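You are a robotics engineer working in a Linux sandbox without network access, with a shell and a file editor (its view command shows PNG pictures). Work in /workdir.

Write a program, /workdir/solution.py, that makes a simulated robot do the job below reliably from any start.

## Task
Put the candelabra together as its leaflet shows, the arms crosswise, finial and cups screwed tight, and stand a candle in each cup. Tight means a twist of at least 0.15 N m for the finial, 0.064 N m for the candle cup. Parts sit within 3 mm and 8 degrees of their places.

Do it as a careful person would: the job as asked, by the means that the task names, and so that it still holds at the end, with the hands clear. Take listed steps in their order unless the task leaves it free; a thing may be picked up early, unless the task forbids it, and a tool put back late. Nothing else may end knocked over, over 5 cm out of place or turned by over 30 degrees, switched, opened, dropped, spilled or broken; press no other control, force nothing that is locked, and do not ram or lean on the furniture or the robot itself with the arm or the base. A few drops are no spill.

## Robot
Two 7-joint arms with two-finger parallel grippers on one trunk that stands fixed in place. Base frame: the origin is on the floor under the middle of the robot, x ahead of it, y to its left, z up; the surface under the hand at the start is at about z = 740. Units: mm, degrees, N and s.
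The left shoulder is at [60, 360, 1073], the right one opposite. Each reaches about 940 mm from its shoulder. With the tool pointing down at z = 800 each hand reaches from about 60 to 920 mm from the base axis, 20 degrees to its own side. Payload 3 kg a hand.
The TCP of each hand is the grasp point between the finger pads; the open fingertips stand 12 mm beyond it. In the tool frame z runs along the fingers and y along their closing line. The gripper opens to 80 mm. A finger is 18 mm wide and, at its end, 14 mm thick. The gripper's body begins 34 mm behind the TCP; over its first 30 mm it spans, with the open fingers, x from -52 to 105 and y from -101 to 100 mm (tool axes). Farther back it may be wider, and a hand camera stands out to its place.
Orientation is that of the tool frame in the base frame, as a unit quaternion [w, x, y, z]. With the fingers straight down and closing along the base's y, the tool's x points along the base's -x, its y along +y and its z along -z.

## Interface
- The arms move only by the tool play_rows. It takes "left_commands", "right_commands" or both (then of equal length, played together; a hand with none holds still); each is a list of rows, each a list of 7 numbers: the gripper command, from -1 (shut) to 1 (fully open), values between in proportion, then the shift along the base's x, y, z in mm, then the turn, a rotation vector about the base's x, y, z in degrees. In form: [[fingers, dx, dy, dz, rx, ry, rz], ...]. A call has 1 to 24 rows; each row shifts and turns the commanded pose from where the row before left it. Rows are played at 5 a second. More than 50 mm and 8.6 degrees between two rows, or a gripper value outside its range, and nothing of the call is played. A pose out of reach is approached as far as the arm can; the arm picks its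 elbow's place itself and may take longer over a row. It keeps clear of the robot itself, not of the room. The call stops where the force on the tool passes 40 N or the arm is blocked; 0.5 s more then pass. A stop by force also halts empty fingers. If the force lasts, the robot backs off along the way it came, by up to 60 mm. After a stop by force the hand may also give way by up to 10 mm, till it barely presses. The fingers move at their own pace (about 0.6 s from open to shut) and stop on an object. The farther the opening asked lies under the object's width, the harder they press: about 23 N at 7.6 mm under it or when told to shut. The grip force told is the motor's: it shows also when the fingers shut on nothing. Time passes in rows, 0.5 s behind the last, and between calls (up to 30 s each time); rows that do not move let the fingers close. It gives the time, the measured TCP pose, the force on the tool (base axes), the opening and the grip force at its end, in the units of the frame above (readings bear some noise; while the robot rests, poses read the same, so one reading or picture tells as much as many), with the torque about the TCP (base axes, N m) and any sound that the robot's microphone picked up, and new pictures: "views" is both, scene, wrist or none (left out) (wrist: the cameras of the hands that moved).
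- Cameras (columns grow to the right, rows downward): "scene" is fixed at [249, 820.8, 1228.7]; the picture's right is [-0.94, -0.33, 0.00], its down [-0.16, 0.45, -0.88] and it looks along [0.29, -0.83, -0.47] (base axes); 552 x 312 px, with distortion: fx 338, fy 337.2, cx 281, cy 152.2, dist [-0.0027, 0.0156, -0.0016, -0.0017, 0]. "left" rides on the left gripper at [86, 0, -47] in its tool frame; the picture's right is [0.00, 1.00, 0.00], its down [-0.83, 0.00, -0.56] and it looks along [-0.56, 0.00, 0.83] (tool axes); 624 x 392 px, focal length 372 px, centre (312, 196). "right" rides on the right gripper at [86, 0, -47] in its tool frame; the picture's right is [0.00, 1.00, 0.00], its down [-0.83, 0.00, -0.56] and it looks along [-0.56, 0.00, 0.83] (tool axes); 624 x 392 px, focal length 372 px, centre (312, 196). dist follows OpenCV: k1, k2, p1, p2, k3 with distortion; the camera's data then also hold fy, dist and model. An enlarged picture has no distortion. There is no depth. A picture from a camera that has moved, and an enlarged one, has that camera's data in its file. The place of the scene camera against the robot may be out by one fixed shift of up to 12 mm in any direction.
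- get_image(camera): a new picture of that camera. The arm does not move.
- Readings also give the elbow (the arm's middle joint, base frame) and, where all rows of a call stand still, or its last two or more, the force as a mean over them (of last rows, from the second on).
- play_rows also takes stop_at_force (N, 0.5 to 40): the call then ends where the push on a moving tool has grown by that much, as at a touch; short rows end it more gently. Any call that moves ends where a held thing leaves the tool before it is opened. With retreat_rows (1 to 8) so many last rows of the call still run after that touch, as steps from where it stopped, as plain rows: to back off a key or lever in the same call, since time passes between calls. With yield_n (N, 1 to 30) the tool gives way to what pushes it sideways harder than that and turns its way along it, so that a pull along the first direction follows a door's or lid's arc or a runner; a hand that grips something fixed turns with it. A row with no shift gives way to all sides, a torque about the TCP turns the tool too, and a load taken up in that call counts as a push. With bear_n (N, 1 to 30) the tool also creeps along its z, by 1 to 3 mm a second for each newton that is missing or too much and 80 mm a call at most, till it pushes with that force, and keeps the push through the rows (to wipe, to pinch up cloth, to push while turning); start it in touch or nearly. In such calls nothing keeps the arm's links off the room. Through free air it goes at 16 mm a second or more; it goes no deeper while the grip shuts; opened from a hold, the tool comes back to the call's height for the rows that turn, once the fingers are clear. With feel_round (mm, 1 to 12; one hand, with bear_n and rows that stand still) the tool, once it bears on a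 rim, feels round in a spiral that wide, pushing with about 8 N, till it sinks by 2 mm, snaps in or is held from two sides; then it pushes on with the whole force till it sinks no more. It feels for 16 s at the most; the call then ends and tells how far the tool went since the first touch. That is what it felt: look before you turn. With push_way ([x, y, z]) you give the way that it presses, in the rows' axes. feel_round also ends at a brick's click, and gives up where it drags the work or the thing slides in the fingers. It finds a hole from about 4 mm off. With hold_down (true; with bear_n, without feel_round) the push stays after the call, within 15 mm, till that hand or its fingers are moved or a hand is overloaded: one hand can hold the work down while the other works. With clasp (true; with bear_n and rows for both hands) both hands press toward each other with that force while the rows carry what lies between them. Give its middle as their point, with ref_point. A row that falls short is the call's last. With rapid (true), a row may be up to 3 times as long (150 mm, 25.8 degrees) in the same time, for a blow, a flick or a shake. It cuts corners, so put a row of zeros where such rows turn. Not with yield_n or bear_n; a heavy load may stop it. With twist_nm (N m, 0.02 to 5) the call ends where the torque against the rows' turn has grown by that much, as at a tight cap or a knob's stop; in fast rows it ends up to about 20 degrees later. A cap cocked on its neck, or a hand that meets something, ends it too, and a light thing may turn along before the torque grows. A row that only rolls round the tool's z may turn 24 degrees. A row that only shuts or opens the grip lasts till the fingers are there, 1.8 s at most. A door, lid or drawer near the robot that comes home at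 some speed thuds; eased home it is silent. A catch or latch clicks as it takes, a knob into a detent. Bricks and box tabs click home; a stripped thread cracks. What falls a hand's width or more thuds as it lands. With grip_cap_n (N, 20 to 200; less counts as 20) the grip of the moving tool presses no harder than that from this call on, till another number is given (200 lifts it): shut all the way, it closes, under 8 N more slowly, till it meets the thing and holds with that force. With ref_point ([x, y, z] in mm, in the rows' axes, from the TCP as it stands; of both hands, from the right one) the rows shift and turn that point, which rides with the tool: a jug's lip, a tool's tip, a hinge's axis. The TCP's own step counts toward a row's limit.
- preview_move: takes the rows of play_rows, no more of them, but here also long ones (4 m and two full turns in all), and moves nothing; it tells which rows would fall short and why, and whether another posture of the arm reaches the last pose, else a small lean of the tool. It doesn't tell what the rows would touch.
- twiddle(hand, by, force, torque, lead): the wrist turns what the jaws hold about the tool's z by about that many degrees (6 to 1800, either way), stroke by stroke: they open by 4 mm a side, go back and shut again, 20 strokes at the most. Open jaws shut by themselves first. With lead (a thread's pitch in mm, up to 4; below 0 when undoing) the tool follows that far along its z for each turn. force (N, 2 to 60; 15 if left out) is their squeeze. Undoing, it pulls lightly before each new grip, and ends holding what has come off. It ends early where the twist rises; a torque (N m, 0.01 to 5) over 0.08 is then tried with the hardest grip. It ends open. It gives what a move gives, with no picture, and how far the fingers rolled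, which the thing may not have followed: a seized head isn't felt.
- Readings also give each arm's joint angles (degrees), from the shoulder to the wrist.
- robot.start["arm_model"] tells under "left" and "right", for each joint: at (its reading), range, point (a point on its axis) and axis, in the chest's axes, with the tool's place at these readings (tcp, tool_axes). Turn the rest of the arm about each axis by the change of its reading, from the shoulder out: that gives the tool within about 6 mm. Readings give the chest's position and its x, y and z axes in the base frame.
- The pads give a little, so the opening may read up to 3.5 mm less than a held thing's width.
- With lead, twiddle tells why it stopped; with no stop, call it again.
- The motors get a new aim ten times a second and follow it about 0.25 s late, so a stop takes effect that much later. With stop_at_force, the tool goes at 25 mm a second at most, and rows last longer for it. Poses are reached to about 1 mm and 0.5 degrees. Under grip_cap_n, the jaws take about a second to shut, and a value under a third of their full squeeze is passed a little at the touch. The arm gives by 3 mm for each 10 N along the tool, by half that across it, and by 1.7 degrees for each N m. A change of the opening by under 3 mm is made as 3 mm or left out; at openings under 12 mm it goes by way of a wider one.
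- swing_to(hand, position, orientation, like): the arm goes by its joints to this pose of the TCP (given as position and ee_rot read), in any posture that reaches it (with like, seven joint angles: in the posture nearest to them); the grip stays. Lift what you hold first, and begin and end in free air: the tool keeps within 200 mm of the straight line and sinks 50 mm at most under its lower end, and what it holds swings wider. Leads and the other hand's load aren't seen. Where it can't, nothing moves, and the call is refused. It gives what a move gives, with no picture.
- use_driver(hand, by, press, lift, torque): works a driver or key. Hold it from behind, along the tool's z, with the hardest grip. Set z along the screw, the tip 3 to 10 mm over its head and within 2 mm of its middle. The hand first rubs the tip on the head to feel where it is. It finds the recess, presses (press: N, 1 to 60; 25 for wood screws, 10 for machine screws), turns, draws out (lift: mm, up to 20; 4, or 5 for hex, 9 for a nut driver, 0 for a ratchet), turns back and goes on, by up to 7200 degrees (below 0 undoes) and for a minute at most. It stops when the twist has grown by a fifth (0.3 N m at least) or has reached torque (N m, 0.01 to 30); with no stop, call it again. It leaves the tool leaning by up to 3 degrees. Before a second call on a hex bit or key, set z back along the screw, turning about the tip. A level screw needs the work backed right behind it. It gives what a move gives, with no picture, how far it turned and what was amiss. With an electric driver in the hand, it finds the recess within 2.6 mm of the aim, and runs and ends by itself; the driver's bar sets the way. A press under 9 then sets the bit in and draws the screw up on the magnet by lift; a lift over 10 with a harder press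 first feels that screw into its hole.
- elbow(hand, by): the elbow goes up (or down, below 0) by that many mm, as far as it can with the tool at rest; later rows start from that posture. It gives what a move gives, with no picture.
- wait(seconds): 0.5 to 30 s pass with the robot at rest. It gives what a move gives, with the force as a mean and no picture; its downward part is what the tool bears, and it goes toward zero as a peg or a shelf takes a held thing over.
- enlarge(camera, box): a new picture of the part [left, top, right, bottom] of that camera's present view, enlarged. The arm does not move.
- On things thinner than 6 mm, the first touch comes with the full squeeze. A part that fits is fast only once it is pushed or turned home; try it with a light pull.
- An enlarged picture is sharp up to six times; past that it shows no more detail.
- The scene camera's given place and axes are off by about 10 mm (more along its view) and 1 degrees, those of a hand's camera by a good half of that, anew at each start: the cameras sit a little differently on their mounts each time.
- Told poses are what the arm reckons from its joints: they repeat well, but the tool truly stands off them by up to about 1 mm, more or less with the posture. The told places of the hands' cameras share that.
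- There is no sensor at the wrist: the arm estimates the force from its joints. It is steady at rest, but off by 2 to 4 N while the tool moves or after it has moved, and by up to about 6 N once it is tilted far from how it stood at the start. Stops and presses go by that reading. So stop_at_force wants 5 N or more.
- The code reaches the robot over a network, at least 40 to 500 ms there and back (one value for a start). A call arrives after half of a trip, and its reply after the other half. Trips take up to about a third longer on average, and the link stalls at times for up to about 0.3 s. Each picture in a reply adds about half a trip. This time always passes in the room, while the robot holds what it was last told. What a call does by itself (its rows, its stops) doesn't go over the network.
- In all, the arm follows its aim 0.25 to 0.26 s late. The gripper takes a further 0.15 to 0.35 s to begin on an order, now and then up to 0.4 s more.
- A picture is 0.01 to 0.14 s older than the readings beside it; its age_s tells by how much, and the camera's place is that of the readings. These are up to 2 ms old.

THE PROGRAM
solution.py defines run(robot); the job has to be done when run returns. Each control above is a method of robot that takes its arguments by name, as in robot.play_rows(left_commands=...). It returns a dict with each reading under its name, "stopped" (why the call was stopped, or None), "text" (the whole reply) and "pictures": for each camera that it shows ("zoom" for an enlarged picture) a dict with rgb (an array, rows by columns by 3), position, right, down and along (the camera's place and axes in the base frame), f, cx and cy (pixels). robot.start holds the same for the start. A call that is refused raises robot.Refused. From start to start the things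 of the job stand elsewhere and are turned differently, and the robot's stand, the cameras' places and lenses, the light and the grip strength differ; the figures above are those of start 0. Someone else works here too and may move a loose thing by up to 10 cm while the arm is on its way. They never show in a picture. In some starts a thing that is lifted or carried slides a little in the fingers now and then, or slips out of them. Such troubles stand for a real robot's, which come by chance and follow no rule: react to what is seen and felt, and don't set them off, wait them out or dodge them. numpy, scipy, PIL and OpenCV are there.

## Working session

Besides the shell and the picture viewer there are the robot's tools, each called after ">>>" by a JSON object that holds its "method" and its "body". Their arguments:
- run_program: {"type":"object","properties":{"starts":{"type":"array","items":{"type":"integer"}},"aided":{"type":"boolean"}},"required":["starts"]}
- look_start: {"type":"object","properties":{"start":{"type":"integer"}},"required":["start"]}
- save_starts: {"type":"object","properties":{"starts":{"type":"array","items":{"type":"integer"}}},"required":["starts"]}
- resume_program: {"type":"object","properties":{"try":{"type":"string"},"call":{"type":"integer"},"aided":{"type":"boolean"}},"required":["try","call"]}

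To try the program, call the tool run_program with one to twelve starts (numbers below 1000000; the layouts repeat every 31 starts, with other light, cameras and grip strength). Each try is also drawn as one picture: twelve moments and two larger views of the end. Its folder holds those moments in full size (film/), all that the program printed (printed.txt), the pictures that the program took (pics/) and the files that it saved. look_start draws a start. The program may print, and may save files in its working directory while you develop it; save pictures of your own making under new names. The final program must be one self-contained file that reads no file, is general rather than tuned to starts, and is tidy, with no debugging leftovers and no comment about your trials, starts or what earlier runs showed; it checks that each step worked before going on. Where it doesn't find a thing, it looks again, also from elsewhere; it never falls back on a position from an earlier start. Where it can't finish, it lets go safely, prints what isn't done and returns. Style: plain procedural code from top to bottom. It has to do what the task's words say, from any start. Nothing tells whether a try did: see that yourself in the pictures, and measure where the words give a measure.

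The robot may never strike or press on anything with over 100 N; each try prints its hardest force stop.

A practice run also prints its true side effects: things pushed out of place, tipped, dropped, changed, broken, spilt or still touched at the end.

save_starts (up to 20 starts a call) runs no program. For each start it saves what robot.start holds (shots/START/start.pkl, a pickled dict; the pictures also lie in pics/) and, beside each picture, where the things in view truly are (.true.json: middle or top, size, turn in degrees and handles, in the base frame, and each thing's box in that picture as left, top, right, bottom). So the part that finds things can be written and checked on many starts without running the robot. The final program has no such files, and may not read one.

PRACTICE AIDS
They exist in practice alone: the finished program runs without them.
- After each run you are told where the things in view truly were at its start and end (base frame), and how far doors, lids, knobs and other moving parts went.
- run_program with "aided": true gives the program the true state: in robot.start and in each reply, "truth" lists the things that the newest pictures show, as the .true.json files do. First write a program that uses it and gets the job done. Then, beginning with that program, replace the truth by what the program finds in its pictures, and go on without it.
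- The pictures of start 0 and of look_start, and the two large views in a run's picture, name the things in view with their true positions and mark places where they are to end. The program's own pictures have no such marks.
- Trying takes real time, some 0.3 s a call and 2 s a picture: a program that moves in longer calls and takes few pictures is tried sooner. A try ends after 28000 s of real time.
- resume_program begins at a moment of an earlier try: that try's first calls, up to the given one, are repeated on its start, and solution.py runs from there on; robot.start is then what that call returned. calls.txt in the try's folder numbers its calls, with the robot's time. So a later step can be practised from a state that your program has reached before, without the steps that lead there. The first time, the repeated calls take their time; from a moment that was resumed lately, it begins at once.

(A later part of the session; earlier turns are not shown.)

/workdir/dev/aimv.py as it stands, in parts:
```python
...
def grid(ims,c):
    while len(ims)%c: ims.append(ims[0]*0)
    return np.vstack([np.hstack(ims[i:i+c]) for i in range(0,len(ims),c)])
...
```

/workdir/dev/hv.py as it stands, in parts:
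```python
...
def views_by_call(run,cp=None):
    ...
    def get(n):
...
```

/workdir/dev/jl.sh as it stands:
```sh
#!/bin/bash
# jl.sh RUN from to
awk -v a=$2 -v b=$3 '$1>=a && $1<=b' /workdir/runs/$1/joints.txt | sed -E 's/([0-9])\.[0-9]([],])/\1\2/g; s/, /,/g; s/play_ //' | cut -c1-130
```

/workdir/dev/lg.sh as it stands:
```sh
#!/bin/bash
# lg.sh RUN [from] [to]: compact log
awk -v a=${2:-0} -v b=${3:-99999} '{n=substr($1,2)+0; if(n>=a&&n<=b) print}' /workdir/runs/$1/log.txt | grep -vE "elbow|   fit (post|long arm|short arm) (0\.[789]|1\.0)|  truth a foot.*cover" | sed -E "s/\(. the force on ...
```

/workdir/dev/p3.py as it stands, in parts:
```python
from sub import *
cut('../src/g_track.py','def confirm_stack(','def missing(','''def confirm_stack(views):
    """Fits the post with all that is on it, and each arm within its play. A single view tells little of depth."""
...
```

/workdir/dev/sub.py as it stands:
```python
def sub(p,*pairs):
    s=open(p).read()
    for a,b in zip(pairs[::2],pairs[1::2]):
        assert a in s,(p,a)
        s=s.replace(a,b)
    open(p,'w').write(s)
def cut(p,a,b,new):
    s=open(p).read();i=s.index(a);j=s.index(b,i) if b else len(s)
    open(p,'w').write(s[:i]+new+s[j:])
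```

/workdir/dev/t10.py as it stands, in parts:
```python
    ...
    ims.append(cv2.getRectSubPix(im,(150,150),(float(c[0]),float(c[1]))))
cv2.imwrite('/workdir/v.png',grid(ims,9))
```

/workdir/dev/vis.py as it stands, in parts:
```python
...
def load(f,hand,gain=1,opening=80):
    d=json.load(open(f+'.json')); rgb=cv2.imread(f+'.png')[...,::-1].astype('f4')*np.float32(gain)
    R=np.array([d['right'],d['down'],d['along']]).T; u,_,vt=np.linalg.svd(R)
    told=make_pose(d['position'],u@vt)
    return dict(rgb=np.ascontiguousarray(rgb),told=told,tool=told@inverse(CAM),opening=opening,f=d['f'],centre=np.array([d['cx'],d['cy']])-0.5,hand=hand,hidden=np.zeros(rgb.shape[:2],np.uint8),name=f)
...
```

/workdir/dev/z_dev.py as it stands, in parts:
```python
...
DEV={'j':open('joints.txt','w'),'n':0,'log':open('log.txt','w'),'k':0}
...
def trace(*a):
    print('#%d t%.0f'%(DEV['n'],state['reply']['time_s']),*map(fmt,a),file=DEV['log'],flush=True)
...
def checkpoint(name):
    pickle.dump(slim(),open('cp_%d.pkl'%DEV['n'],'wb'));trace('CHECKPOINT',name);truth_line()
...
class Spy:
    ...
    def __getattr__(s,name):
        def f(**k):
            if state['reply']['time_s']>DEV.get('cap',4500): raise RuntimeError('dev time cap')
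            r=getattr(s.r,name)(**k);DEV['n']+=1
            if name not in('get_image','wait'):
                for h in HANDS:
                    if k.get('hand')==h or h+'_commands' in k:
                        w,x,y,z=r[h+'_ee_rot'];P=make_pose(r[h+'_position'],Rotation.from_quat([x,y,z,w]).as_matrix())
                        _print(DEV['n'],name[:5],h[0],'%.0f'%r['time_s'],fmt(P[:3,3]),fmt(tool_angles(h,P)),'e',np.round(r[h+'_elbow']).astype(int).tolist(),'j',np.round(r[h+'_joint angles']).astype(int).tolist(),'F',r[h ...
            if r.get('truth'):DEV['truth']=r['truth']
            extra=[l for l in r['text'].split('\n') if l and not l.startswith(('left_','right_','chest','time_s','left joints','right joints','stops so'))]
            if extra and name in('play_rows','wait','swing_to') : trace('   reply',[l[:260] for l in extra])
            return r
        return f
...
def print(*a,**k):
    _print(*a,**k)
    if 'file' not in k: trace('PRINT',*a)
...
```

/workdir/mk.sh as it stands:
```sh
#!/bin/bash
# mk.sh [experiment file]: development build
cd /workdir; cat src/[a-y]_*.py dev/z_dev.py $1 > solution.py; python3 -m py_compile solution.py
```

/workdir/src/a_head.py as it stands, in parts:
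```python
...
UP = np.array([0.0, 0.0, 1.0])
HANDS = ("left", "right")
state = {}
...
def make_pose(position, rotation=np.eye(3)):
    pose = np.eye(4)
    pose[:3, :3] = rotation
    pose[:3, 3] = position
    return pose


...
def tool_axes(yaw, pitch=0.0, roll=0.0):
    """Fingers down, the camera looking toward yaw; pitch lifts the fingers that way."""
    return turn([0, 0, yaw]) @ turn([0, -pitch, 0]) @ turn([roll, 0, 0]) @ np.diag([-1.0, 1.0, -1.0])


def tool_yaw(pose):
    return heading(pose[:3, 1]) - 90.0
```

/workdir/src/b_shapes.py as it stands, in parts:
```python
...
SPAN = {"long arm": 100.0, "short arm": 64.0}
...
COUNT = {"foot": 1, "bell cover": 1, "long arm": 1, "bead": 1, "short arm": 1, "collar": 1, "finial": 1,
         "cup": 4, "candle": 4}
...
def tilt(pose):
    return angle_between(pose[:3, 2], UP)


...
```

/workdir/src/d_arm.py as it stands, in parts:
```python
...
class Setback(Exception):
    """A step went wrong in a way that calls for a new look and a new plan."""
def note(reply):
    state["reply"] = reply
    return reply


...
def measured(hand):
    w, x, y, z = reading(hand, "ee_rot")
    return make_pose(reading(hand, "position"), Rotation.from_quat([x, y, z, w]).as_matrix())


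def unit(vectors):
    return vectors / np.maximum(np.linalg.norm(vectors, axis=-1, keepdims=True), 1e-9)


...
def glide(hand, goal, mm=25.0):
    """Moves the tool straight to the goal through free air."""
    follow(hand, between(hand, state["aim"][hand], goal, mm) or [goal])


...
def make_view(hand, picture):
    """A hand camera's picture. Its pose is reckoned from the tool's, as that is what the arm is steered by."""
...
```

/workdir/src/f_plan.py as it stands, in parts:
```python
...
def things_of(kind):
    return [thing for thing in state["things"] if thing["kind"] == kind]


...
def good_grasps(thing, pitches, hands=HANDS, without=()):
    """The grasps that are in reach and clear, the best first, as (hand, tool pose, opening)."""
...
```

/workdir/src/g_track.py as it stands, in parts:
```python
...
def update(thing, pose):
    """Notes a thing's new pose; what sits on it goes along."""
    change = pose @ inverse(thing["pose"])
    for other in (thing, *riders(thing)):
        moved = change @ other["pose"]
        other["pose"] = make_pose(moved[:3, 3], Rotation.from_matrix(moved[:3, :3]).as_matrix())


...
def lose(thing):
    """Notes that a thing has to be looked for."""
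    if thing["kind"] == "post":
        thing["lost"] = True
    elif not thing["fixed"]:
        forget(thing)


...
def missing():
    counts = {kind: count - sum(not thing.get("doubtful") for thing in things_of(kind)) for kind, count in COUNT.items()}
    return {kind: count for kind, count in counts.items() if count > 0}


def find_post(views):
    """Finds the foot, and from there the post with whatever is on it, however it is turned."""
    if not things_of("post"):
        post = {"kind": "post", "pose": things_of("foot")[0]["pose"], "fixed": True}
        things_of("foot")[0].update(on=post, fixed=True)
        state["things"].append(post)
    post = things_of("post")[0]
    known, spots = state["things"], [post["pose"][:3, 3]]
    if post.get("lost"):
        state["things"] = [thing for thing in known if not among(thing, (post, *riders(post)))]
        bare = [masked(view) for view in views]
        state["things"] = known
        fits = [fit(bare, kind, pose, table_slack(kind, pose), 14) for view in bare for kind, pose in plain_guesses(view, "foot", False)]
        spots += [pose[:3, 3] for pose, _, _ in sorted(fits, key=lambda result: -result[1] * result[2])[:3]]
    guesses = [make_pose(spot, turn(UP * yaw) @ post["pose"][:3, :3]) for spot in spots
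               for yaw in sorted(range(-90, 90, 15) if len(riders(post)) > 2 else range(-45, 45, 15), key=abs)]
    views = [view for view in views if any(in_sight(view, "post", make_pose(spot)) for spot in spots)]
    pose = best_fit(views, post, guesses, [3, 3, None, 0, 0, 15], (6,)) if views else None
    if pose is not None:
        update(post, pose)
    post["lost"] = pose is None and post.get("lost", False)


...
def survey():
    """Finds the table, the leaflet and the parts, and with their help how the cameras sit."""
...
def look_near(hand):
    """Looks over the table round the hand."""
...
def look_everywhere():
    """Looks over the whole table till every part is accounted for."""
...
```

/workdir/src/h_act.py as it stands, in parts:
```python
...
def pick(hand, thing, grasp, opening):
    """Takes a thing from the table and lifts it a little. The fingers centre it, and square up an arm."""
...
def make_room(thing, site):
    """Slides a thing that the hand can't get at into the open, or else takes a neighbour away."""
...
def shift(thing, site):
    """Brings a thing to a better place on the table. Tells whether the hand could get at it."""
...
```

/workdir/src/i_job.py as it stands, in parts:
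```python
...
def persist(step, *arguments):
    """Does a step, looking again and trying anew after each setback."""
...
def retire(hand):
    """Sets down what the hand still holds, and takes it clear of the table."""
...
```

```bash
cd /workdir/dev; python3 - <<'E'
from sub import *
sub('../src/g_track.py','[3, 3, None, 0, 0, 15], (6,))','[3, 3, None, 0, 0, 15], (6, 16))')
sub('z_dev.py',"            if r.get('truth'):DEV['truth']=r['truth']\n","""            if r.get('truth'):
                DEV['truth']=r['truth']
                if name=='get_image': DEV['seen']=(DEV.get('seen',[])+[r['truth']])[-3:]
""")
E
cat > e16.py <<'E'
def boot(robot):
    state.clear()
    state.update(robot=Spy(robot), reply=robot.start, model=robot.start["arm_model"], things=[], held={}, gain={}, doubt=9.0,
                 mount={}, failed=[], awkward=[], opening={hand: 80 for hand in HANDS})
    state["aim"] = {hand: measured(hand) for hand in HANDS}
    for hand in HANDS: make_view(hand, robot.start["pictures"][hand])
def true_near(kind,spot,n=2):
    T=[t for L in DEV['seen'][-n:] for t in L if kind.split()[0] in t['name'] and ('cup' in t['name'])==(kind=='cup') and 'abra' not in t['name']]
    T=[t for t in T if t['tilt']>3] or T
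    t=min(T,key=lambda t:np.hypot(*(t['centre'][:2]-spot[:2])),default=None)
    return t and (t['centre'],'y',t['yaw'],'tilt',t['tilt'],t['foot_top_z'])
def right_it(kind):
    site=things_of('post')[0]['pose']
    for _ in range(6):
        if kind in missing(): raise Setback('not found')
        T=[t for t in things_of(kind) if tilt(t['pose'])>20 or (kind=='candle' and t.get('astray') and not t.get('checked'))]
        if not T: return
        up=tilt(T[0]['pose'])<20
        if not shift(T[0],site): make_room(T[0],site)
        elif up: T[0]['checked']=True
def experiment(robot):
    boot(robot);survey();rng=np.random.default_rng(int(abs(robot.start['left_position'][0]*100)))
    for kind in ["cup","candle","bead","cup","candle","cup","candle","bell cover","collar","short arm","cup","candle","long arm"]:
        try:
            C=[(t,g[0]) for t in things_of(kind) if tilt(t['pose'])<20 for g in [good_grasps(t,(0,))] if g]
            if not C: continue
            thing,(hand,grasp,opening)=C[rng.integers(len(C))]
            pick(hand,thing,grasp,opening)
            spot=state['aim'][hand][:3,3];h=rng.uniform(25,70);lean=rng.uniform(5,25)*(0.3 if kind in SPAN else 1)
            glide(hand,make_pose(spot+UP*h,tool_axes(tool_yaw(state['aim'][hand]),lean*rng.choice([-1,1]))))
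            d=unit((np.array([560,0,0])-spot)*[1,1,0])*12
            robot_=state['robot'];note(robot_.play_rows(**{hand+'_commands':[[1.0,d[0],d[1],2,0,0,0]]*5}))
            state['aim'][hand]=measured(hand);state['opening'][hand]=80;state['held'].pop(hand);lose(thing)
            note(robot_.wait(seconds=1.5))
            trace('DROPPED',kind,spot,h+30,lean)
            look_near(hand);trace('TRUE',true_near(kind,spot))
            if kind in missing(): look_everywhere()
            if kind in missing(): trace('NOTFOUND',kind);COUNT[kind]-=1;continue
            checkpoint('drop')
            persist(right_it,kind);trace('RIGHTED',true_near(kind,state['aim'][hand][:3,3],1))
        except Setback as e:
            trace('GAVE UP',e)
            for hand in HANDS: retire(hand)
E
cd ..; ./mk.sh dev/e16.py
```

```text
(no output)
```

>>> {"method": "run_program", "body": {"starts": [1,4,9,14], "aided": true}}

```text
start 1: the program ran to its end; ended at 1122 s after 675 calls; force stops 0; side effects: none; picture: runs/032_start1/film.png
truly, at the start (base frame, mm): candelabra foot middle [585.0, -59.0, 813.0], turned -85.0 degrees; bell cover middle [415.0, 210.0, 758.0], turned -14.0 degrees; long arm middle [770.0, 230.0, 752.0], turned -90.0 degrees; black bead middle [749.0, 428.0, 758.0], turned 143.0 degrees; short arm middle [632.0, 178.0, 751.0], turned 1.0 degrees; collar middle [724.0, -72.0, 746.0], turned -10.0 degrees; votive candle middle [765.0, -362.0, 763.0], turned 138.0 degrees; votive candle middle [717.0, -479.0, 763.0], turned -37.0 degrees; votive candle middle [628.0, -263.0, 763.0], turned -25.0 degrees; votive candle middle [783.0, -497.0, 763.0], turned 104.0 degrees; finial middle [624.0, 268.0, 753.0], turned -56.0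 degrees; candle cup middle [609.0, -378.0, 759.0], turned 122.0 degrees; candle cup middle [645.0, -196.0, 759.0], turned 77.0 degrees; candle cup middle [791.0, -216.0, 759.0], turned 38.0 degrees; candle cup middle [733.0, -137.0, 759.0], turned -128.0 degrees; candelabra leaflet middle [913.0, 63.0, 873.0], turned -92.0 degrees
truly, at the end (base frame, mm): 
setback: the cup is not where it was seen
setback: the bead has moved
setback: the bead has moved
setback: the cup is not where it was seen
setback: the candle is not where it was seen

start 4: the program ran to its end; ended at 1899 s after 1054 calls; force stops 0; side effects: none; picture: runs/032_start4/film.png
truly, at the start (base frame, mm): candelabra foot middle [792.0, -81.0, 813.0], turned 101.0 degrees; bell cover middle [810.0, 152.0, 758.0], turned -56.0 degrees; long arm middle [534.0, -30.0, 752.0], turned 106.0 degrees; black bead middle [669.0, -61.0, 758.0], turned 52.0 degrees; short arm middle [687.0, 108.0, 751.0], turned -100.0 degrees; collar middle [803.0, 243.0, 746.0], turned 169.0 degrees; votive candle middle [626.0, -259.0, 763.0], turned 118.0 degrees; votive candle middle [690.0, -408.0, 763.0], turned -20.0 degrees; votive candle middle [549.0, -473.0, 763.0], turned 48.0 degrees; votive candle middle [750.0, -234.0, 763.0], turned -102.0 degrees; finial middle [481.0, 196.0, 753.0], turned -12.0 degrees; candle cup middle [766.0, 41.0, 759.0], turned 94.0 degrees; candle cup middle [791.0, -405.0, 759.0], turned 56.0 degrees; candle cup middle [780.0, -305.0, 759.0], turned -55.0 degrees; candle cup middle [489.0, -202.0, 759.0], turned 163.0 degrees
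truly, at the end (base frame, mm): candelabra foot middle [792.0, -81.0, 813.0], turned 101.0 degrees; bell cover middle [768.0, 99.0, 759.0], turned -19.0 degrees; long arm middle [548.0, -11.0, 752.0], turned 106.0 degrees; black bead middle [621.0, 261.0, 758.0], turned 106.0 degrees; short arm middle [600.0, 349.0, 751.0], turned -135.0 degrees; collar middle [649.0, 294.0, 746.0], turned 161.0 degrees; votive candle middle [626.0, -259.0, 763.0], turned 118.0 degrees; votive candle middle [660.0, -342.0, 763.0], turned -25.0 degrees; votive candle middle [549.0, -473.0, 763.0], turned 48.0 degrees; votive candle middle [701.0, -222.0, 763.0], turned -101.0 degrees; finial middle [481.0, 196.0, 753.0], turned -12.0 degrees; candle cup middle [560.0, 159.0, 759.0], turned 94.0 degrees; candle cup middle [675.0, -462.0, 759.0], turned -66.0 degrees; candle cup middle [519.0, -121.0, 759.0], turned 157.0 degrees; candelabra leaflet middle [984.0, -16.0, 873.0], turned -89.0 degrees
setback: the bead has moved
setback: the bead is not where it was seen
setback: the bead has moved
setback: the bead has moved
setback: the bead has moved
setback: the bead has moved
setback: the bead has moved
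setback: the bead has moved
setback: the bead has moved
setback: there is no way to take the cup
setback: there is no way to take the cup
setback: there is no way to take the cup
setback: there is no way to take the cup
setback: there is no way to take the cup
setback: there is no way to take the cup
setback: there is no way to take the cup
setback: there is no way to take the cup
setback: there is no way to take the cup
setback: there is no way to take the cup
setback: there is no way to take the cup
setback: there is no way to take the cup
setback: there is no way to take the cup
setback: there is no way to take the cup
setback: there is no way to take the cup
setback: there is no way to take the cup
setback: there is no way to take the cup
setback: there is no way to take the cup
setback: there is no way to take the cup
setback: there is no way to take the cup
setback: there is no way to take the cup
setback: there is no way to take the cup
setback: there is no way to take the cup
setback: there is no way to take the cup
setback: there is no way to take the cup
setback: there is no way to take the cup
setback: there is no way to take the cup
setback: there is no way to take the cup
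setback: there is no way to take the cup
setback: there is no way to take the cup

start 9: the program ran to its end; ended at 2457 s after 1480 calls; force stops 0; side effects: none; picture: runs/032_start9/film.png
truly, at the start (base frame, mm): candelabra foot middle [576.0, -145.0, 813.0], turned -18.0 degrees; bell cover middle [631.0, 309.0, 758.0], turned 102.0 degrees; long arm middle [390.0, 228.0, 752.0], turned -97.0 degrees; black bead middle [824.0, 239.0, 758.0], turned 70.0 degrees; short arm middle [688.0, 54.0, 751.0], turned 86.0 degrees; collar middle [783.0, 112.0, 746.0], turned 117.0 degrees; votive candle middle [787.0, -215.0, 763.0], turned 58.0 degrees; votive candle middle [623.0, -264.0, 763.0], turned -80.0 degrees; votive candle middle [590.0, -335.0, 763.0], turned 31.0 degrees; votive candle middle [758.0, -42.0, 763.0], turned 130.0 degrees; finial middle [657.0, 196.0, 753.0], turned -29.0 degrees; candle cup middle [378.0, -233.0, 759.0], turned -178.0 degrees; candle cup middle [841.0, -427.0, 759.0], turned 103.0 degrees; candle cup middle [539.0, 14.0, 759.0], turned -21.0 degrees; candle cup middle [746.0, -537.0, 759.0], turned 15.0 degrees
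truly, at the end (base frame, mm): candelabra foot middle [576.0, -145.0, 813.0], turned -18.0 degrees; bell cover middle [664.0, 279.0, 759.0], turned -60.0 degrees; long arm middle [401.0, 213.0, 752.0], turned -98.0 degrees; black bead middle [815.0, 131.0, 758.0], turned 1.0 degrees; short arm middle [623.0, 72.0, 751.0], turned 124.0 degrees; collar middle [577.0, 288.0, 754.0], turned 82.0 degrees; votive candle middle [720.0, -300.0, 763.0], turned 63.0 degrees; votive candle middle [639.0, -280.0, 763.0], turned -139.0 degrees; votive candle middle [621.0, -362.0, 763.0], turned 29.0 degrees; votive candle middle [719.0, -61.0, 763.0], turned 102.0 degrees; finial middle [721.0, 101.0, 753.0], turned -29.0 degrees; candle cup middle [378.0, -233.0, 759.0], turned -178.0 degrees; candle cup middle [509.0, 127.0, 760.0], turned -175.0 degrees; candle cup middle [545.0, 4.0, 760.0], turned 57.0 degrees; candle cup middle [746.0, -537.0, 759.0], turned 15.0 degrees
setback: the cup has moved
setback: the cup has moved
setback: the cup has moved
setback: the cup has moved
setback: the cup has moved
setback: the cup has moved
setback: the cup has moved
setback: the cup has moved
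setback: the cup has moved
setback: the cup has moved
setback: the cup has moved
setback: the cup has moved
setback: the cup has moved
setback: the cup has moved
setback: the cup has moved
setback: the cup has moved
setback: the cup has moved
setback: the cup has moved
setback: the cup has moved
setback: the cup has moved
setback: there is no way to take the candle
setback: there is no way to take the candle
setback: there is no way to take the candle
setback: the collar slipped out of the fingers
setback: the candle slipped out of the fingers

start 14: the program ran to its end; ended at 4501 s after 2453 calls; force stops 0; side effects: none; picture: runs/032_start14/film.png
truly, at the start (base frame, mm): candelabra foot middle [486.0, -19.0, 813.0], turned 75.0 degrees; bell cover middle [693.0, 19.0, 758.0], turned 73.0 degrees; long arm middle [773.0, 213.0, 752.0], turned -85.0 degrees; black bead middle [773.0, -56.0, 758.0], turned 31.0 degrees; short arm middle [685.0, 240.0, 751.0], turned -79.0 degrees; collar middle [593.0, 152.0, 746.0], turned 45.0 degrees; votive candle middle [536.0, -322.0, 763.0], turned 174.0 degrees; votive candle middle [795.0, -171.0, 763.0], turned 169.0 degrees; votive candle middle [732.0, -184.0, 763.0], turned 64.0 degrees; votive candle middle [710.0, -284.0, 763.0], turned -89.0 degrees; finial middle [430.0, 293.0, 753.0], turned 135.0 degrees; candle cup middle [527.0, -175.0, 759.0], turned -100.0 degrees; candle cup middle [654.0, -148.0, 759.0], turned -59.0 degrees; candle cup middle [636.0, -71.0, 759.0], turned 100.0 degrees; candle cup middle [677.0, -456.0, 759.0], turned 180.0 degrees
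truly, at the end (base frame, mm): candelabra foot middle [486.0, -19.0, 813.0], turned 75.0 degrees; bell cover middle [687.0, 27.0, 758.0], turned 79.0 degrees; long arm middle [773.0, 213.0, 752.0], turned -85.0 degrees; black bead middle [724.0, -60.0, 758.0], turned 34.0 degrees; short arm middle [681.0, 233.0, 751.0], turned -79.0 degrees; collar middle [589.0, 145.0, 746.0], turned 46.0 degrees; votive candle middle [534.0, -324.0, 763.0], turned 175.0 degrees; votive candle middle [620.0, -221.0, 763.0], turned 179.0 degrees; votive candle middle [732.0, -184.0, 763.0], turned 64.0 degrees; votive candle middle [640.0, -321.0, 763.0], turned -91.0 degrees; finial middle [430.0, 293.0, 753.0], turned 135.0 degrees; candle cup middle [521.0, 174.0, 760.0], turned 66.0 degrees; candle cup middle [359.0, -216.0, 760.0], turned -31.0 degrees; candle cup middle [671.0, -83.0, 760.0], turned 176.0 degrees; candle cup middle [667.0, -441.0, 760.0], turned -179.0 degrees
12 (right hand): the arm was blocked (forearm on something outside); the commanded pose is now the measured one
setback: the cup has moved
setback: stopped in row 24 (right hand): the arm was blocked (forearm on something outside); the commanded pose is now the measured one
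setback: stopped in row 5 (right hand): the arm was blocked; the commanded pose is now the measured one
setback: stopped in row 6 (right hand): the arm was blocked (forearm on something outside); the commanded pose is now the measured one
setback: stopped in row 2 (right hand): the arm was blocked (forearm on something outside); the commanded pose is now the measured one
setback: stopped in row 4 (right hand): the arm was blocked; the commanded pose is now the measured one
setback: the cup is not where it was seen
setback: the cup is not where it was seen
setback: the cup is not where it was seen
setback: the cup has moved
setback: the cup is not where it was seen
setback: the cup is not where it was seen
setback: the cup has moved
setback: the cup is not where it was seen
Traceback (most recent call last):
  File "solution.py", line 1957, in run
    try: experiment(robot) if 'experiment' in globals() else _run(Spy(robot))
         ~~~~~~~~~~^^^^^^^
  File "solution.py", line 1998, in experiment
    persist(right_it,kind);trace('RIGHTED',true_near(kind,state['aim'][hand][:3,3],1))
    ~~~~~~~^^^^^^^^^^^^^^^
  File "solution.py", line 1834, in persist
    recover()
    ~~~~~~~^^
  File "solution.py", line 1826, in recover
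    look_everywhere()
    ~~~~~~~~~~~~~~~^^
  File "solution.py", line 1416, in look_everywhere
    views += survey_views(stations)
             ~~~~~~~~~~~~^^^^^^^^^^
  File "solution.py", line 1351, in survey_views
    travel(hand, goal)
    ~~~~~~^^^^^^^^^^^^
  File "solution.py", line 971, in travel
    follow(hand, path)
    ~~~~~~^^^^^^^^^^^^
  File "solution.py", line 581, in follow
    raise_elbow(hand)
    ~~~~~~~~~~~^^^^^^
  File "solution.py", line 558, in raise_elbow
    reply = note(state["robot"].swing_to(hand=hand, position=pose[:3, 3].tolist(), orientation=[w, x, y, z], like=goal.tolist()))
                 ~~~~~~~~~~~~~~~~~~~~~~~^^^^^^^^^^^^^^^^^^^^^^^^^^^^^^^^^^^^^^^^^^^^^^^^^^^^^^^^^^^^^^^^^^^^^^^^^^^^^^^^^^^^^^^^
  File "solution.py", line 1935, in f
    if state['reply']['time_s']>DEV.get('cap',4500): raise RuntimeError('dev time cap')
                                                     ^^^^^^^^^^^^^^^^^^^^^^^^^^^^^^^^^^
RuntimeError: dev time cap
```

```bash
cd /workdir; for s in 1 4 9 14; do echo == $s; grep -E "DROPPED|TRUE|RIGHTED|GAVE|NOTFOUND" runs/032_start$s/log.txt | sed -E 's/\.[0-9]+//g; s/^#([0-9]+) t[0-9]+ /\1 /; s/ \[[0-9, -]+\] / /; s/[(), \x27]+/ /g; s/ y -?[0-9]+//; s/DROPPED/\nD/; s/\[[0-9]+ [0-9]+\]//' | tr '\n' ' ' | sed -E 's/([0-9]+)  D/\n\1 D/g' | cut -c1-130; echo; done
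```

```text
== 1

74 D cup 68 18 80 TRUE [638 -149 759] tilt 180   134 RIGHTED [420 -253 760] tilt 57   
146 D candle 99 14 153 TRUE [631 -232 763] tilt 0   170 RIGHTED [600 -261 826] tilt 0   
185 D bead 70 24 192 TRUE [816 372 758] tilt 90   289 RIGHTED [679 381 817] tilt 178   297 GAVE UP the cup is not where it was see
314 D candle 73 18 320 TRUE [717 -479 763] tilt 0   337 RIGHTED [717 -479 763] tilt 0   
349 D cup 96 6 355 TRUE [420 -253 760] tilt 57   426 RIGHTED [420 -253 760] tilt 57   
438 D candle 59 17 446 TRUE [600 -261 763] tilt 0   474 RIGHTED [600 -261 763] tilt 0   
493 D bell cover 74 20 500 TRUE [415 210 758] tilt 0   609 RIGHTED [415 210 758] tilt 0   
624 D collar 61 17 630 TRUE [724 -72 746] tilt 0   630 RIGHTED [724 -72 746] tilt 0   633 GAVE UP the cup is not where it was seen
652 D candle 58 22 658 TRUE [600 -261 763] tilt 0   675 RIGHTED [600 -261 763] tilt 0   

== 4

74 D cup 86 18 81 TRUE [765 -265 759] tilt 0   81 RIGHTED [765 -265 759] tilt 0   
93 D candle 68 12 99 TRUE [682 -410 763] tilt 0   116 RIGHTED [700 -381 826] tilt 0   
130 D bead 60 8 137 TRUE [673 2 762] tilt 148   375 RIGHTED [619 261 814] tilt 1   
391 D cup 69 17 397 TRUE [920 -424 760] tilt 57   519 GAVE UP there is no way to take the cup 
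534 D candle 59 19 541 TRUE [697 -310 763] tilt 0   558 RIGHTED [720 -342 826] tilt 0   
571 D cup 71 5 577 TRUE [519 -121 759] tilt 180   709 GAVE UP there is no way to take the cup 
726 D candle 94 16 733 TRUE [738 -191 763] tilt 0   750 RIGHTED [701 -221 826] tilt 0   
766 D bell cover 82 5 773 TRUE [768 99 759] tilt 113   881 RIGHTED [768 99 759] tilt 113   
893 D collar 72 6 899 TRUE [649 294 746] tilt 0   899 RIGHTED [649 294 746] tilt 0   
911 D short arm 76 7 917 TRUE [600 349 751] tilt 0   917 RIGHTED [600 349 751] tilt 0   
932 D cup 63 13 939 TRUE [920 -424 760] tilt 57   993 GAVE UP there is no way to take the cup 
1009 D candle 91 22 1016 TRUE [694 -179 763] tilt 0   1033 RIGHTED [700 -222 826] tilt 0   
1047 D long arm 98 6 1054 TRUE [548 -11 752] tilt 0   1054 RIGHTED [548 -11 752] tilt 0   

== 9

71 D cup 96 10 77 TRUE [676 -224 759] tilt 180   250 GAVE UP the cup has moved 
267 D candle 91 7 273 TRUE [788 -186 763] tilt 0   290 RIGHTED [720 -300 827] tilt 0   
303 D bead 83 11 310 TRUE [815 131 758] tilt 90   420 RIGHTED [815 131 758] tilt 90   
433 D cup 98 15 440 TRUE [545 4 760] tilt 57   674 GAVE UP the cup has moved 689 GAVE UP the candle slipped out of the fingers 
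709 D candle 72 14 717 TRUE [714 -23 763] tilt 0   983 RIGHTED [620 -361 826] tilt 0   
996 D bell cover 67 7 1002 TRUE [664 279 759] tilt 113   1262 RIGHTED [664 279 759] tilt 113   
1276 D collar 72 21 1283 TRUE [577 288 754] tilt 90   1382 NOTFOUND collar 
1393 D short arm 94 6 1399 TRUE [623 72 751] tilt 0   1399 RIGHTED [623 72 751] tilt 0   
1414 D candle 74 18 1421 TRUE [622 -234 763] tilt 0   1456 RIGHTED [639 -281 826] tilt 0   
1474 D long arm 62 5 1480 TRUE [401 213 752] tilt 0   1480 RIGHTED [401 213 752] tilt 0   

== 14

74 D cup 64 15 81 TRUE [667 -441 760] tilt 57   676 GAVE UP the cup is not where it was seen 
693 D candle 95 16 700 TRUE [804 -156 763] tilt 0   717 RIGHTED [640 -241 826] tilt 0   727 GAVE UP out of reach 
752 D cup 57 9 758 TRUE [671 -83 760] tilt 57   1438 GAVE UP the cup is not where it was seen 
1453 D candle 59 20 1460 TRUE [703 -292 763] tilt 0   1477 RIGHTED [681 -322 826] tilt 0   
1490 D cup 90 13 1496 TRUE [633 -207 759] tilt 180   1812 GAVE UP the cup is not where it was seen 
1827 D candle 87 13 1834 TRUE [676 -322 763] tilt 0   1868 RIGHTED [640 -321 826] tilt 0   
1881 D bell cover 84 8 1887 TRUE [687 27 758] tilt 0   1887 RIGHTED [687 27 758] tilt 0   
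1906 D collar 79 10 1913 TRUE [589 145 746] tilt 0   1913 RIGHTED [589 145 746] tilt 0   
1926 D short arm 59 3 1932 TRUE [681 233 751] tilt 0   1932 RIGHTED [681 233 751] tilt 0   
1949 D cup 98 23 1955 TRUE [671 -83 760] tilt 57   
```

```bash
cd /workdir; export W=125; dev/lg.sh 032_start4 130 375 | grep -vE "reply|grip|truth|CHECK" | sed -E 's/\.[0-9]+//g; s/^#([0-9]+) t[0-9]+ +/\1 /; s/PRINT setback: //' | head -48; echo; dev/lg.sh 032_start4 766 881 | grep -vE "reply|grip|truth|CHECK"| sed -E 's/\.[0-9]+//g; s/^#([0-9]+) t[0-9]+ +/\1 /; s/PRINT setback: //'| head
```

```text
130 DROPPED bead [669, -60, 795] 60 8
137 found bead <661,-7,758 y41 t90> 0 {'bead': 1}
137 TRUE ([673, 2, 762], 'y', -85, 'tilt', 148, [734, 791])
137 shift cup left <764,40,740 y164 t0> <600,80,740 y164 t0>
146 fit cup 0 [0, 0, 0] <765,41,740 y164 t0>
151 width cup left 42 44 [-90, -0, 0]
158 set down cup -1
160 shift cup left <599,79,740 y164 t0> <600,120,740 y164 t0>
163 fit cup 0 [-0, 0, 0] <599,79,740 y164 t0>
168 width cup left 42 44 [-90, -0, 0]
175 set down cup -1
177 shift short arm left <685,107,740 y79 t0> <700,160,740 y79 t0>
185 width short arm left 24 45 [-100, 0, 0]
192 set down short arm -1
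194 shift bead left <661,-7,758 y41 t90> <460,-20,740 y41 t0>
201 fit bead 0 none None
201 fit bead 0 [-14, -5, 0] <647,-12,758 y28 t90>
201 the bead has moved
212 gone bead <647,-12,758 y28 t90>
212 found bead <659,-36,758 y70 t90> 1 {'bead': 1}
212 shift bead left <659,-36,758 y70 t90> <614,23,758 y70 t90>
215 fit bead 0 [1, 0, 0] <660,-35,758 y71 t90>
220 width bead left 35 44 [-108, -0, 0]
227 set down bead -0
229 shift bead left <614,23,758 y70 t90> <614,203,758 y70 t90>
232 fit bead 0 [0, 0, 0] <615,24,758 y71 t90>
237 width bead left 34 45 [-108, -0, 0]
245 set down bead -0
247 shift bead left <613,203,758 y70 t90> <620,260,740 y130 t0>
252 fit bead 0 none None
252 fit bead 0 none None
252 the bead is not where it was seen
260 found bead <612,202,758 y70 t90> 1 {'bead': 1}
260 shift bead left <612,202,758 y70 t90> <620,260,740 y130 t0>
266 fit bead 0 none None
266 fit bead 0 [9, 12, 0] <621,214,758 y86 t90>
266 the bead has moved
274 gone bead <621,214,758 y86 t90>
274 found bead <611,202,758 y70 t90> 1 {'bead': 1}
274 shift bead left <611,202,758 y70 t90> <620,260,740 y130 t0>
279 fit bead 0 none None
279 fit bead 0 [10, 12, 0] <622,214,758 y87 t90>
279 the bead has moved
287 gone bead <622,214,758 y87 t90>
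287 found bead <612,201,758 y69 t90> 1 {'bead': 1}
287 shift bead left <612,201,758 y69 t90> <620,260,740 y129 t0>
292 fit bead 0 none None
292 fit bead 0 [9, 14, 0] <621,215,758 y85 t90>

766 DROPPED bell cover [810, 152, 808] 82 5
773 found bell cover <775,115,766 y-119 t112> 0 {'bell cover': 1}
773 TRUE ([768, 99, 759], 'y', -19, 'tilt', 113, [719, 798])
773 shift short arm left <700,160,740 y79 t0> <720,280,740 y79 t0>
785 width short arm left 24 45 [-100, 29, 0]
792 set down short arm -0
794 shift collar left <801,243,740 y156 t0> <660,320,740 y156 t0>
799 fit collar 0 [0, 1, 0] <802,244,740 y156 t0>
804 width collar left 30 44 [-100, -0, 0]
811 set down collar -0
```

```bash
cd /workdir/dev; cat > pv.py <<'E'
# pv.py RUN call... : crops of the pictures taken at these calls
from hv import *
run=sys.argv[1];get=views_by_call(run);ims=[]
for n in map(int,sys.argv[2:]):
    v=get(n);im=(v['rgb'][...,::-1]*1.4).clip(0,255).astype('u1');cv2.putText(im,str(n),(5,25),0,.9,(255,255,0),2);ims.append(cv2.resize(im,None,fx=.55,fy=.55))
cv2.imwrite('/workdir/v.png',grid(ims,4))
E
grep get_image ../runs/032_start4/calls.txt | awk '$1>130&&$1<380{printf "%s ",$1}'; python3 pv.py 032_start4 $(grep get_image ../runs/032_start4/calls.txt | awk '$1>130&&$1<380{printf "%s ",$1}' | cut -d' ' -f1-14) 770 773
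```

```text
134 137 146 155 163 172 180 189 201 209 212 215 224 232 242 252 257 260 266 271 274 279 284 287 292 297 300 305 310 313 318 323 326 331 336 339 344 349 352 357 370 
```

View /workdir/v.png

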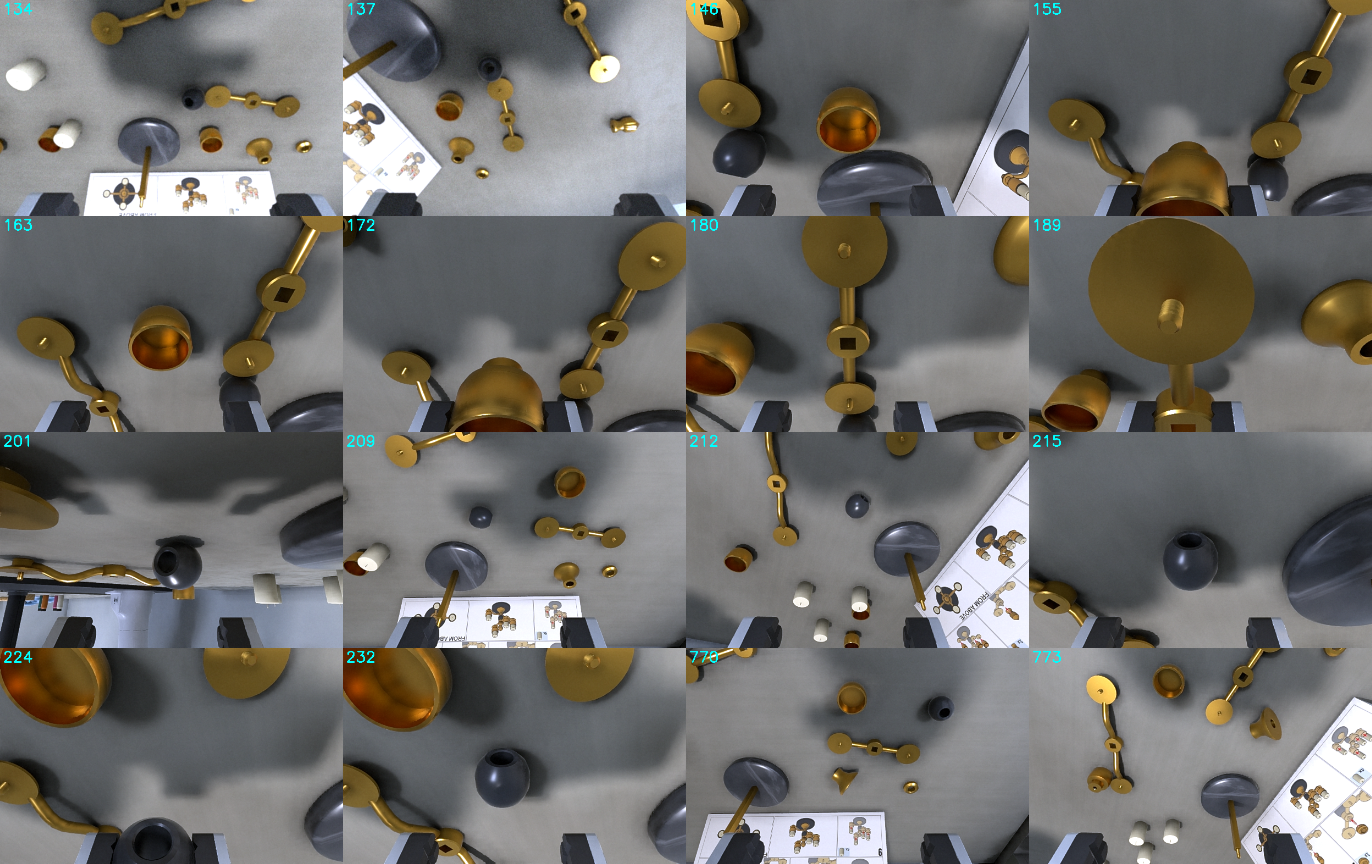

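```bash
cd /workdir; grep -h "wick" runs/032*/log.txt | grep -v PRINT | awk '{printf "%s %s %s|",$1,$4,$5}'; echo; f(){ grep -vE "reply|grip|truth|CHECK"| sed -E 's/\.[0-9]+//g; s/^#([0-9]+) t[0-9]+ +/\1 /; s/PRINT setback: //'; }; W=110 dev/lg.sh 032_start9 709 983 | f | grep -vE "width|set down|fit" | head -20; grep -hE "PRINT.*(blocked|reach)" runs/032_start14/log.txt | awk '{print substr($1,2)}' | while read n; do dev/jl.sh 032_start14 $n $n | cut -c1-100; done | head -20; grep -h "leant" runs/032*/log.txt | wc -l; python3 -c "
import pickle,glob
print(pickle.load(open(glob.glob('runs/032_start14/cp_*')[0],'rb'))['table'])"
```

```text
#156 True 0.52|#323 True 0.81|#429 True 0.44|#460 True 0.47|#643 True 0.60|#661 True 0.64|#703 True 0.30|#1463 True 0.40|#1818 True 0.72|#1837 True 0.55|#1854 True 0.49|#102 True 0.35|#400 True 0.36|#524 True 0.55|#544 True 0.41|#640 True 0.47|#736 True 0.45|#999 True 0.50|#1019 True 0.44|#276 True 0.45|#720 True 0.25|#969 True 0.59|#1406 True 0.58|#1424 True 0.44|#1442 True 0.36|
709 DROPPED candle [721, -38, 806] 72 14
717 gone cup <569,15,761 y-159 t90>
717 found candle <714,-22,740 y0 t0> 1 cup <564,4,761 y-175 t90> 0 candle 
717 TRUE ([714, -23, 763], 'y', 131, 'tilt', 0, [740, 787])
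717 shift candle right <714,-22,740 y0 t0> <720,-60,740 y-30 t0>
720 wick True 0
734 there is no way to take the candle
741 gone cup <490,136,761 y-26 t90>
741 found {'cup': 1}
799 found cup <489,135,761 y-24 t90> 0 {'cup': 1}
799 there is no way to take the candle
805 gone cup <564,4,761 y-175 t90>
805 gone cup <489,135,761 y-24 t90>
805 found {'cup': 2}
860 found cup <489,135,761 y-24 t90> 0 cup <544,4,779 y22 t180> 0 {'cup': 
860 there is no way to take the candle
866 gone cup <489,135,761 y-24 t90>
866 found {'cup': 1}
921 gone cup <544,4,779 y22 t180>
921 found cup <565,-2,761 y167 t90> 0 {'cup': 2}
1681 r 3040 [521,-445,821] [160,7,-0] e [209,-479,1338] j [-55,23,41,137,-26,36,-153] F [-1,0,0] -0.
1726 r 3156 [379,-249,991] [0,0,-0] e [8,-490,1368] j [50,-37,-33,161,-24,53,38] F [-1,0,-2] -0.26 w
1728 r 3162 [379,-250,999] [22,-0,-0] e [-1,-481,1370] j [46,-36,-28,161,-21,54,13] F [-0,1,-0] -0.2
1730 r 3170 [380,-249,1019] [52,-0,-0] e [-11,-479,1369] j [44,-38,-25,159,-19,57,-18] F [-1,0,-1] -
1734 r 3176 [382,-254,1018] [70,-0,-0] e [-11,-479,1369] j [44,-38,-26,159,-19,58,-38] F [-0,0,-2] -
1738 r 3181 [400,-307,1019] [76,0,0] e [-22,-474,1368] j [38,-37,-29,158,-20,58,-52] F [-0,0,0] -0.0
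11
{'right': np.float64(-600.0), 'left': np.float64(540.0), 'front': np.float64(252.0)}
```

```bash
cd /workdir; dev/jl.sh 032_start14 1674 1684 | cut -c1-92;  dev/jl.sh 032_start14 1714 1728 | cut -c1-92;  grep -h "leant" runs/032_start14/log.txt | cut -c1-75 | tr '\n' '|'; grep -B3 -A3 "GAVE UP out of reach" runs/032_start14/log.txt | cut -c1-220
```

```text
1675 r 2996 [500,-439,821] [-99,-0,0] e [212,-375,1362] j [-1,13,-8,147,6,20,85] F [-0,-0,-0
1676 r 2999 [500,-439,773] [-99,-0,0] e [252,-382,1336] j [-5,22,-4,146,7,13,84] F [-0,1,-1]
1677 r 3002 [500,-439,761] [-99,-0,0] e [262,-384,1328] j [-5,24,-4,145,8,11,83] F [1,0,-1] 
1678 r 3003 [500,-439,761] [-99,-0,0] e [262,-384,1328] j [-5,24,-4,145,8,11,83] F [1,0,-0] 
1679 r 3005 [500,-439,820] [-99,-0,0] e [212,-377,1362] j [-2,13,-7,147,5,19,85] F [-0,0,-1]
1680 r 3037 [517,-445,820] [84,0,-0] e [211,-432,1354] j [-37,17,24,143,-17,22,-82] F [-1,0,
1681 r 3040 [521,-445,821] [160,7,-0] e [209,-479,1338] j [-55,23,41,137,-26,36,-153] F [-1,
1682 r 3044 [528,-449,880] [160,7,-0] e [179,-446,1365] j [-61,15,49,136,-15,42,-160] F [1,1
1683 r 3049 [477,-419,1020] [-0,-0,0] e [57,-272,1387] j [-50,-24,41,145,19,54,-23] F [-0,0,
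1684 swing r 3050 [478,-420,1020] [-0,-0,0] e [48,-320,1397] j [-29,-19,20,146,8,52,-14] F [
1714 r 3129 [379,-220,824] [119,-52,0] e [168,-262,1365] j [41,12,1,152,-66,57,-18] F [-1,-1
1715 r 3132 [379,-219,776] [119,-51,0] e [204,-232,1336] j [41,22,1,149,-71,55,-12] F [-0,-1
1716 r 3135 [379,-219,763] [119,-51,0] e [213,-224,1327] j [42,24,1,148,-72,54,-10] F [-1,-0
1717 r 3136 [379,-219,763] [119,-51,0] e [213,-224,1327] j [41,24,1,148,-72,54,-10] F [-1,-1
1718 r 3138 [356,-178,800] [119,-52,0] e [180,-231,1348] j [44,18,6,148,-62,59,-15] F [-1,-1
1719 r 3141 [373,-207,814] [120,-20,0] e [158,-309,1380] j [28,5,-2,159,-56,25,-40] F [-1,1,
1720 r 3143 [385,-229,814] [120,2,0] e [160,-324,1382] j [11,4,11,164,8,13,-106] F [1,1,-1] 
1721 swing r 3144 [385,-228,814] [120,2,0] e [159,-320,1382] j [19,4,4,164,11,13,-108] F [-0
1722 r 3146 [400,-253,813] [120,29,-0] e [190,-344,1372] j [3,9,7,153,46,39,-152] F [-2,0,-0
1725 r 3150 [506,-238,814] [120,10,0] e [225,-320,1352] j [12,17,2,141,21,26,-125] F [-0,0,-
1726 r 3156 [379,-249,991] [0,0,-0] e [8,-490,1368] j [50,-37,-33,161,-24,53,38] F [-1,0,-2]
1727 r 3159 [379,-248,1001] [0,0,-0] e [0,-480,1371] j [46,-36,-28,160,-21,55,35] F [-2,-0,-
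1728 r 3162 [379,-250,999] [22,-0,-0] e [-1,-481,1370] j [46,-36,-28,161,-21,54,13] F [-0,1,
#1681 t3037    reply ['the right forearm leant on something, up to 24 N', '|#1682 t3040    reply ['the right forearm leant on something, up to 15 N']|#1726 t3150    reply ['the right forearm leant on something, up to 42 N', '|#1727 t3156    reply ['the right forearm leant on something, up to 55 N', '|#1728 t3159    reply ['the right forearm leant on something, up to 65 N', '|#1729 t3162    reply ['the right forearm leant on something, up to 52 N', '|#1730 t3167    reply ['the right forearm leant on something, up to 15 N', '|#1731 t3170    reply ['the right forearm leant on something, up to 16 N', '|#1732 t3172    reply ['the right forearm leant on something, up to 17 N', '|#1734 t3173    reply ['the right forearm leant on something, up to 46 N', '|#1738 t3178    reply ['the right forearm leant on something, up to 28 N', '|#720 t1270    fit bead 0.76 [-1.0, 0.2, 0.0] <771.2,-56.9,740.0 y0.0 t0.0>
#725 t1280 width bead right 36.20 27.90 [0.0, -0.0, 0.0]
#727 t1282    reply ['right hand out of reach, approached as far as the arm can: row 2 (row 2: the arm is stretched; short by 8.0 mm and 2.0 degrees)']
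#727 t1283 GAVE UP out of reach
#732 t1290    grip bead [0.94, 0.94, 0.01, 0.06, 0.05] [-0.0, -0.2, 0.1] free 1.00 [-1.8, -0.5, 1.7] 0.59
#735 t1295    reply ["stopped in row 10 (right hand): the force on the tool changed by as much as was asked; the commanded pose now lies on the row's line, as far along as the tool got"]
#735 t1298 set down bead 0.60
```

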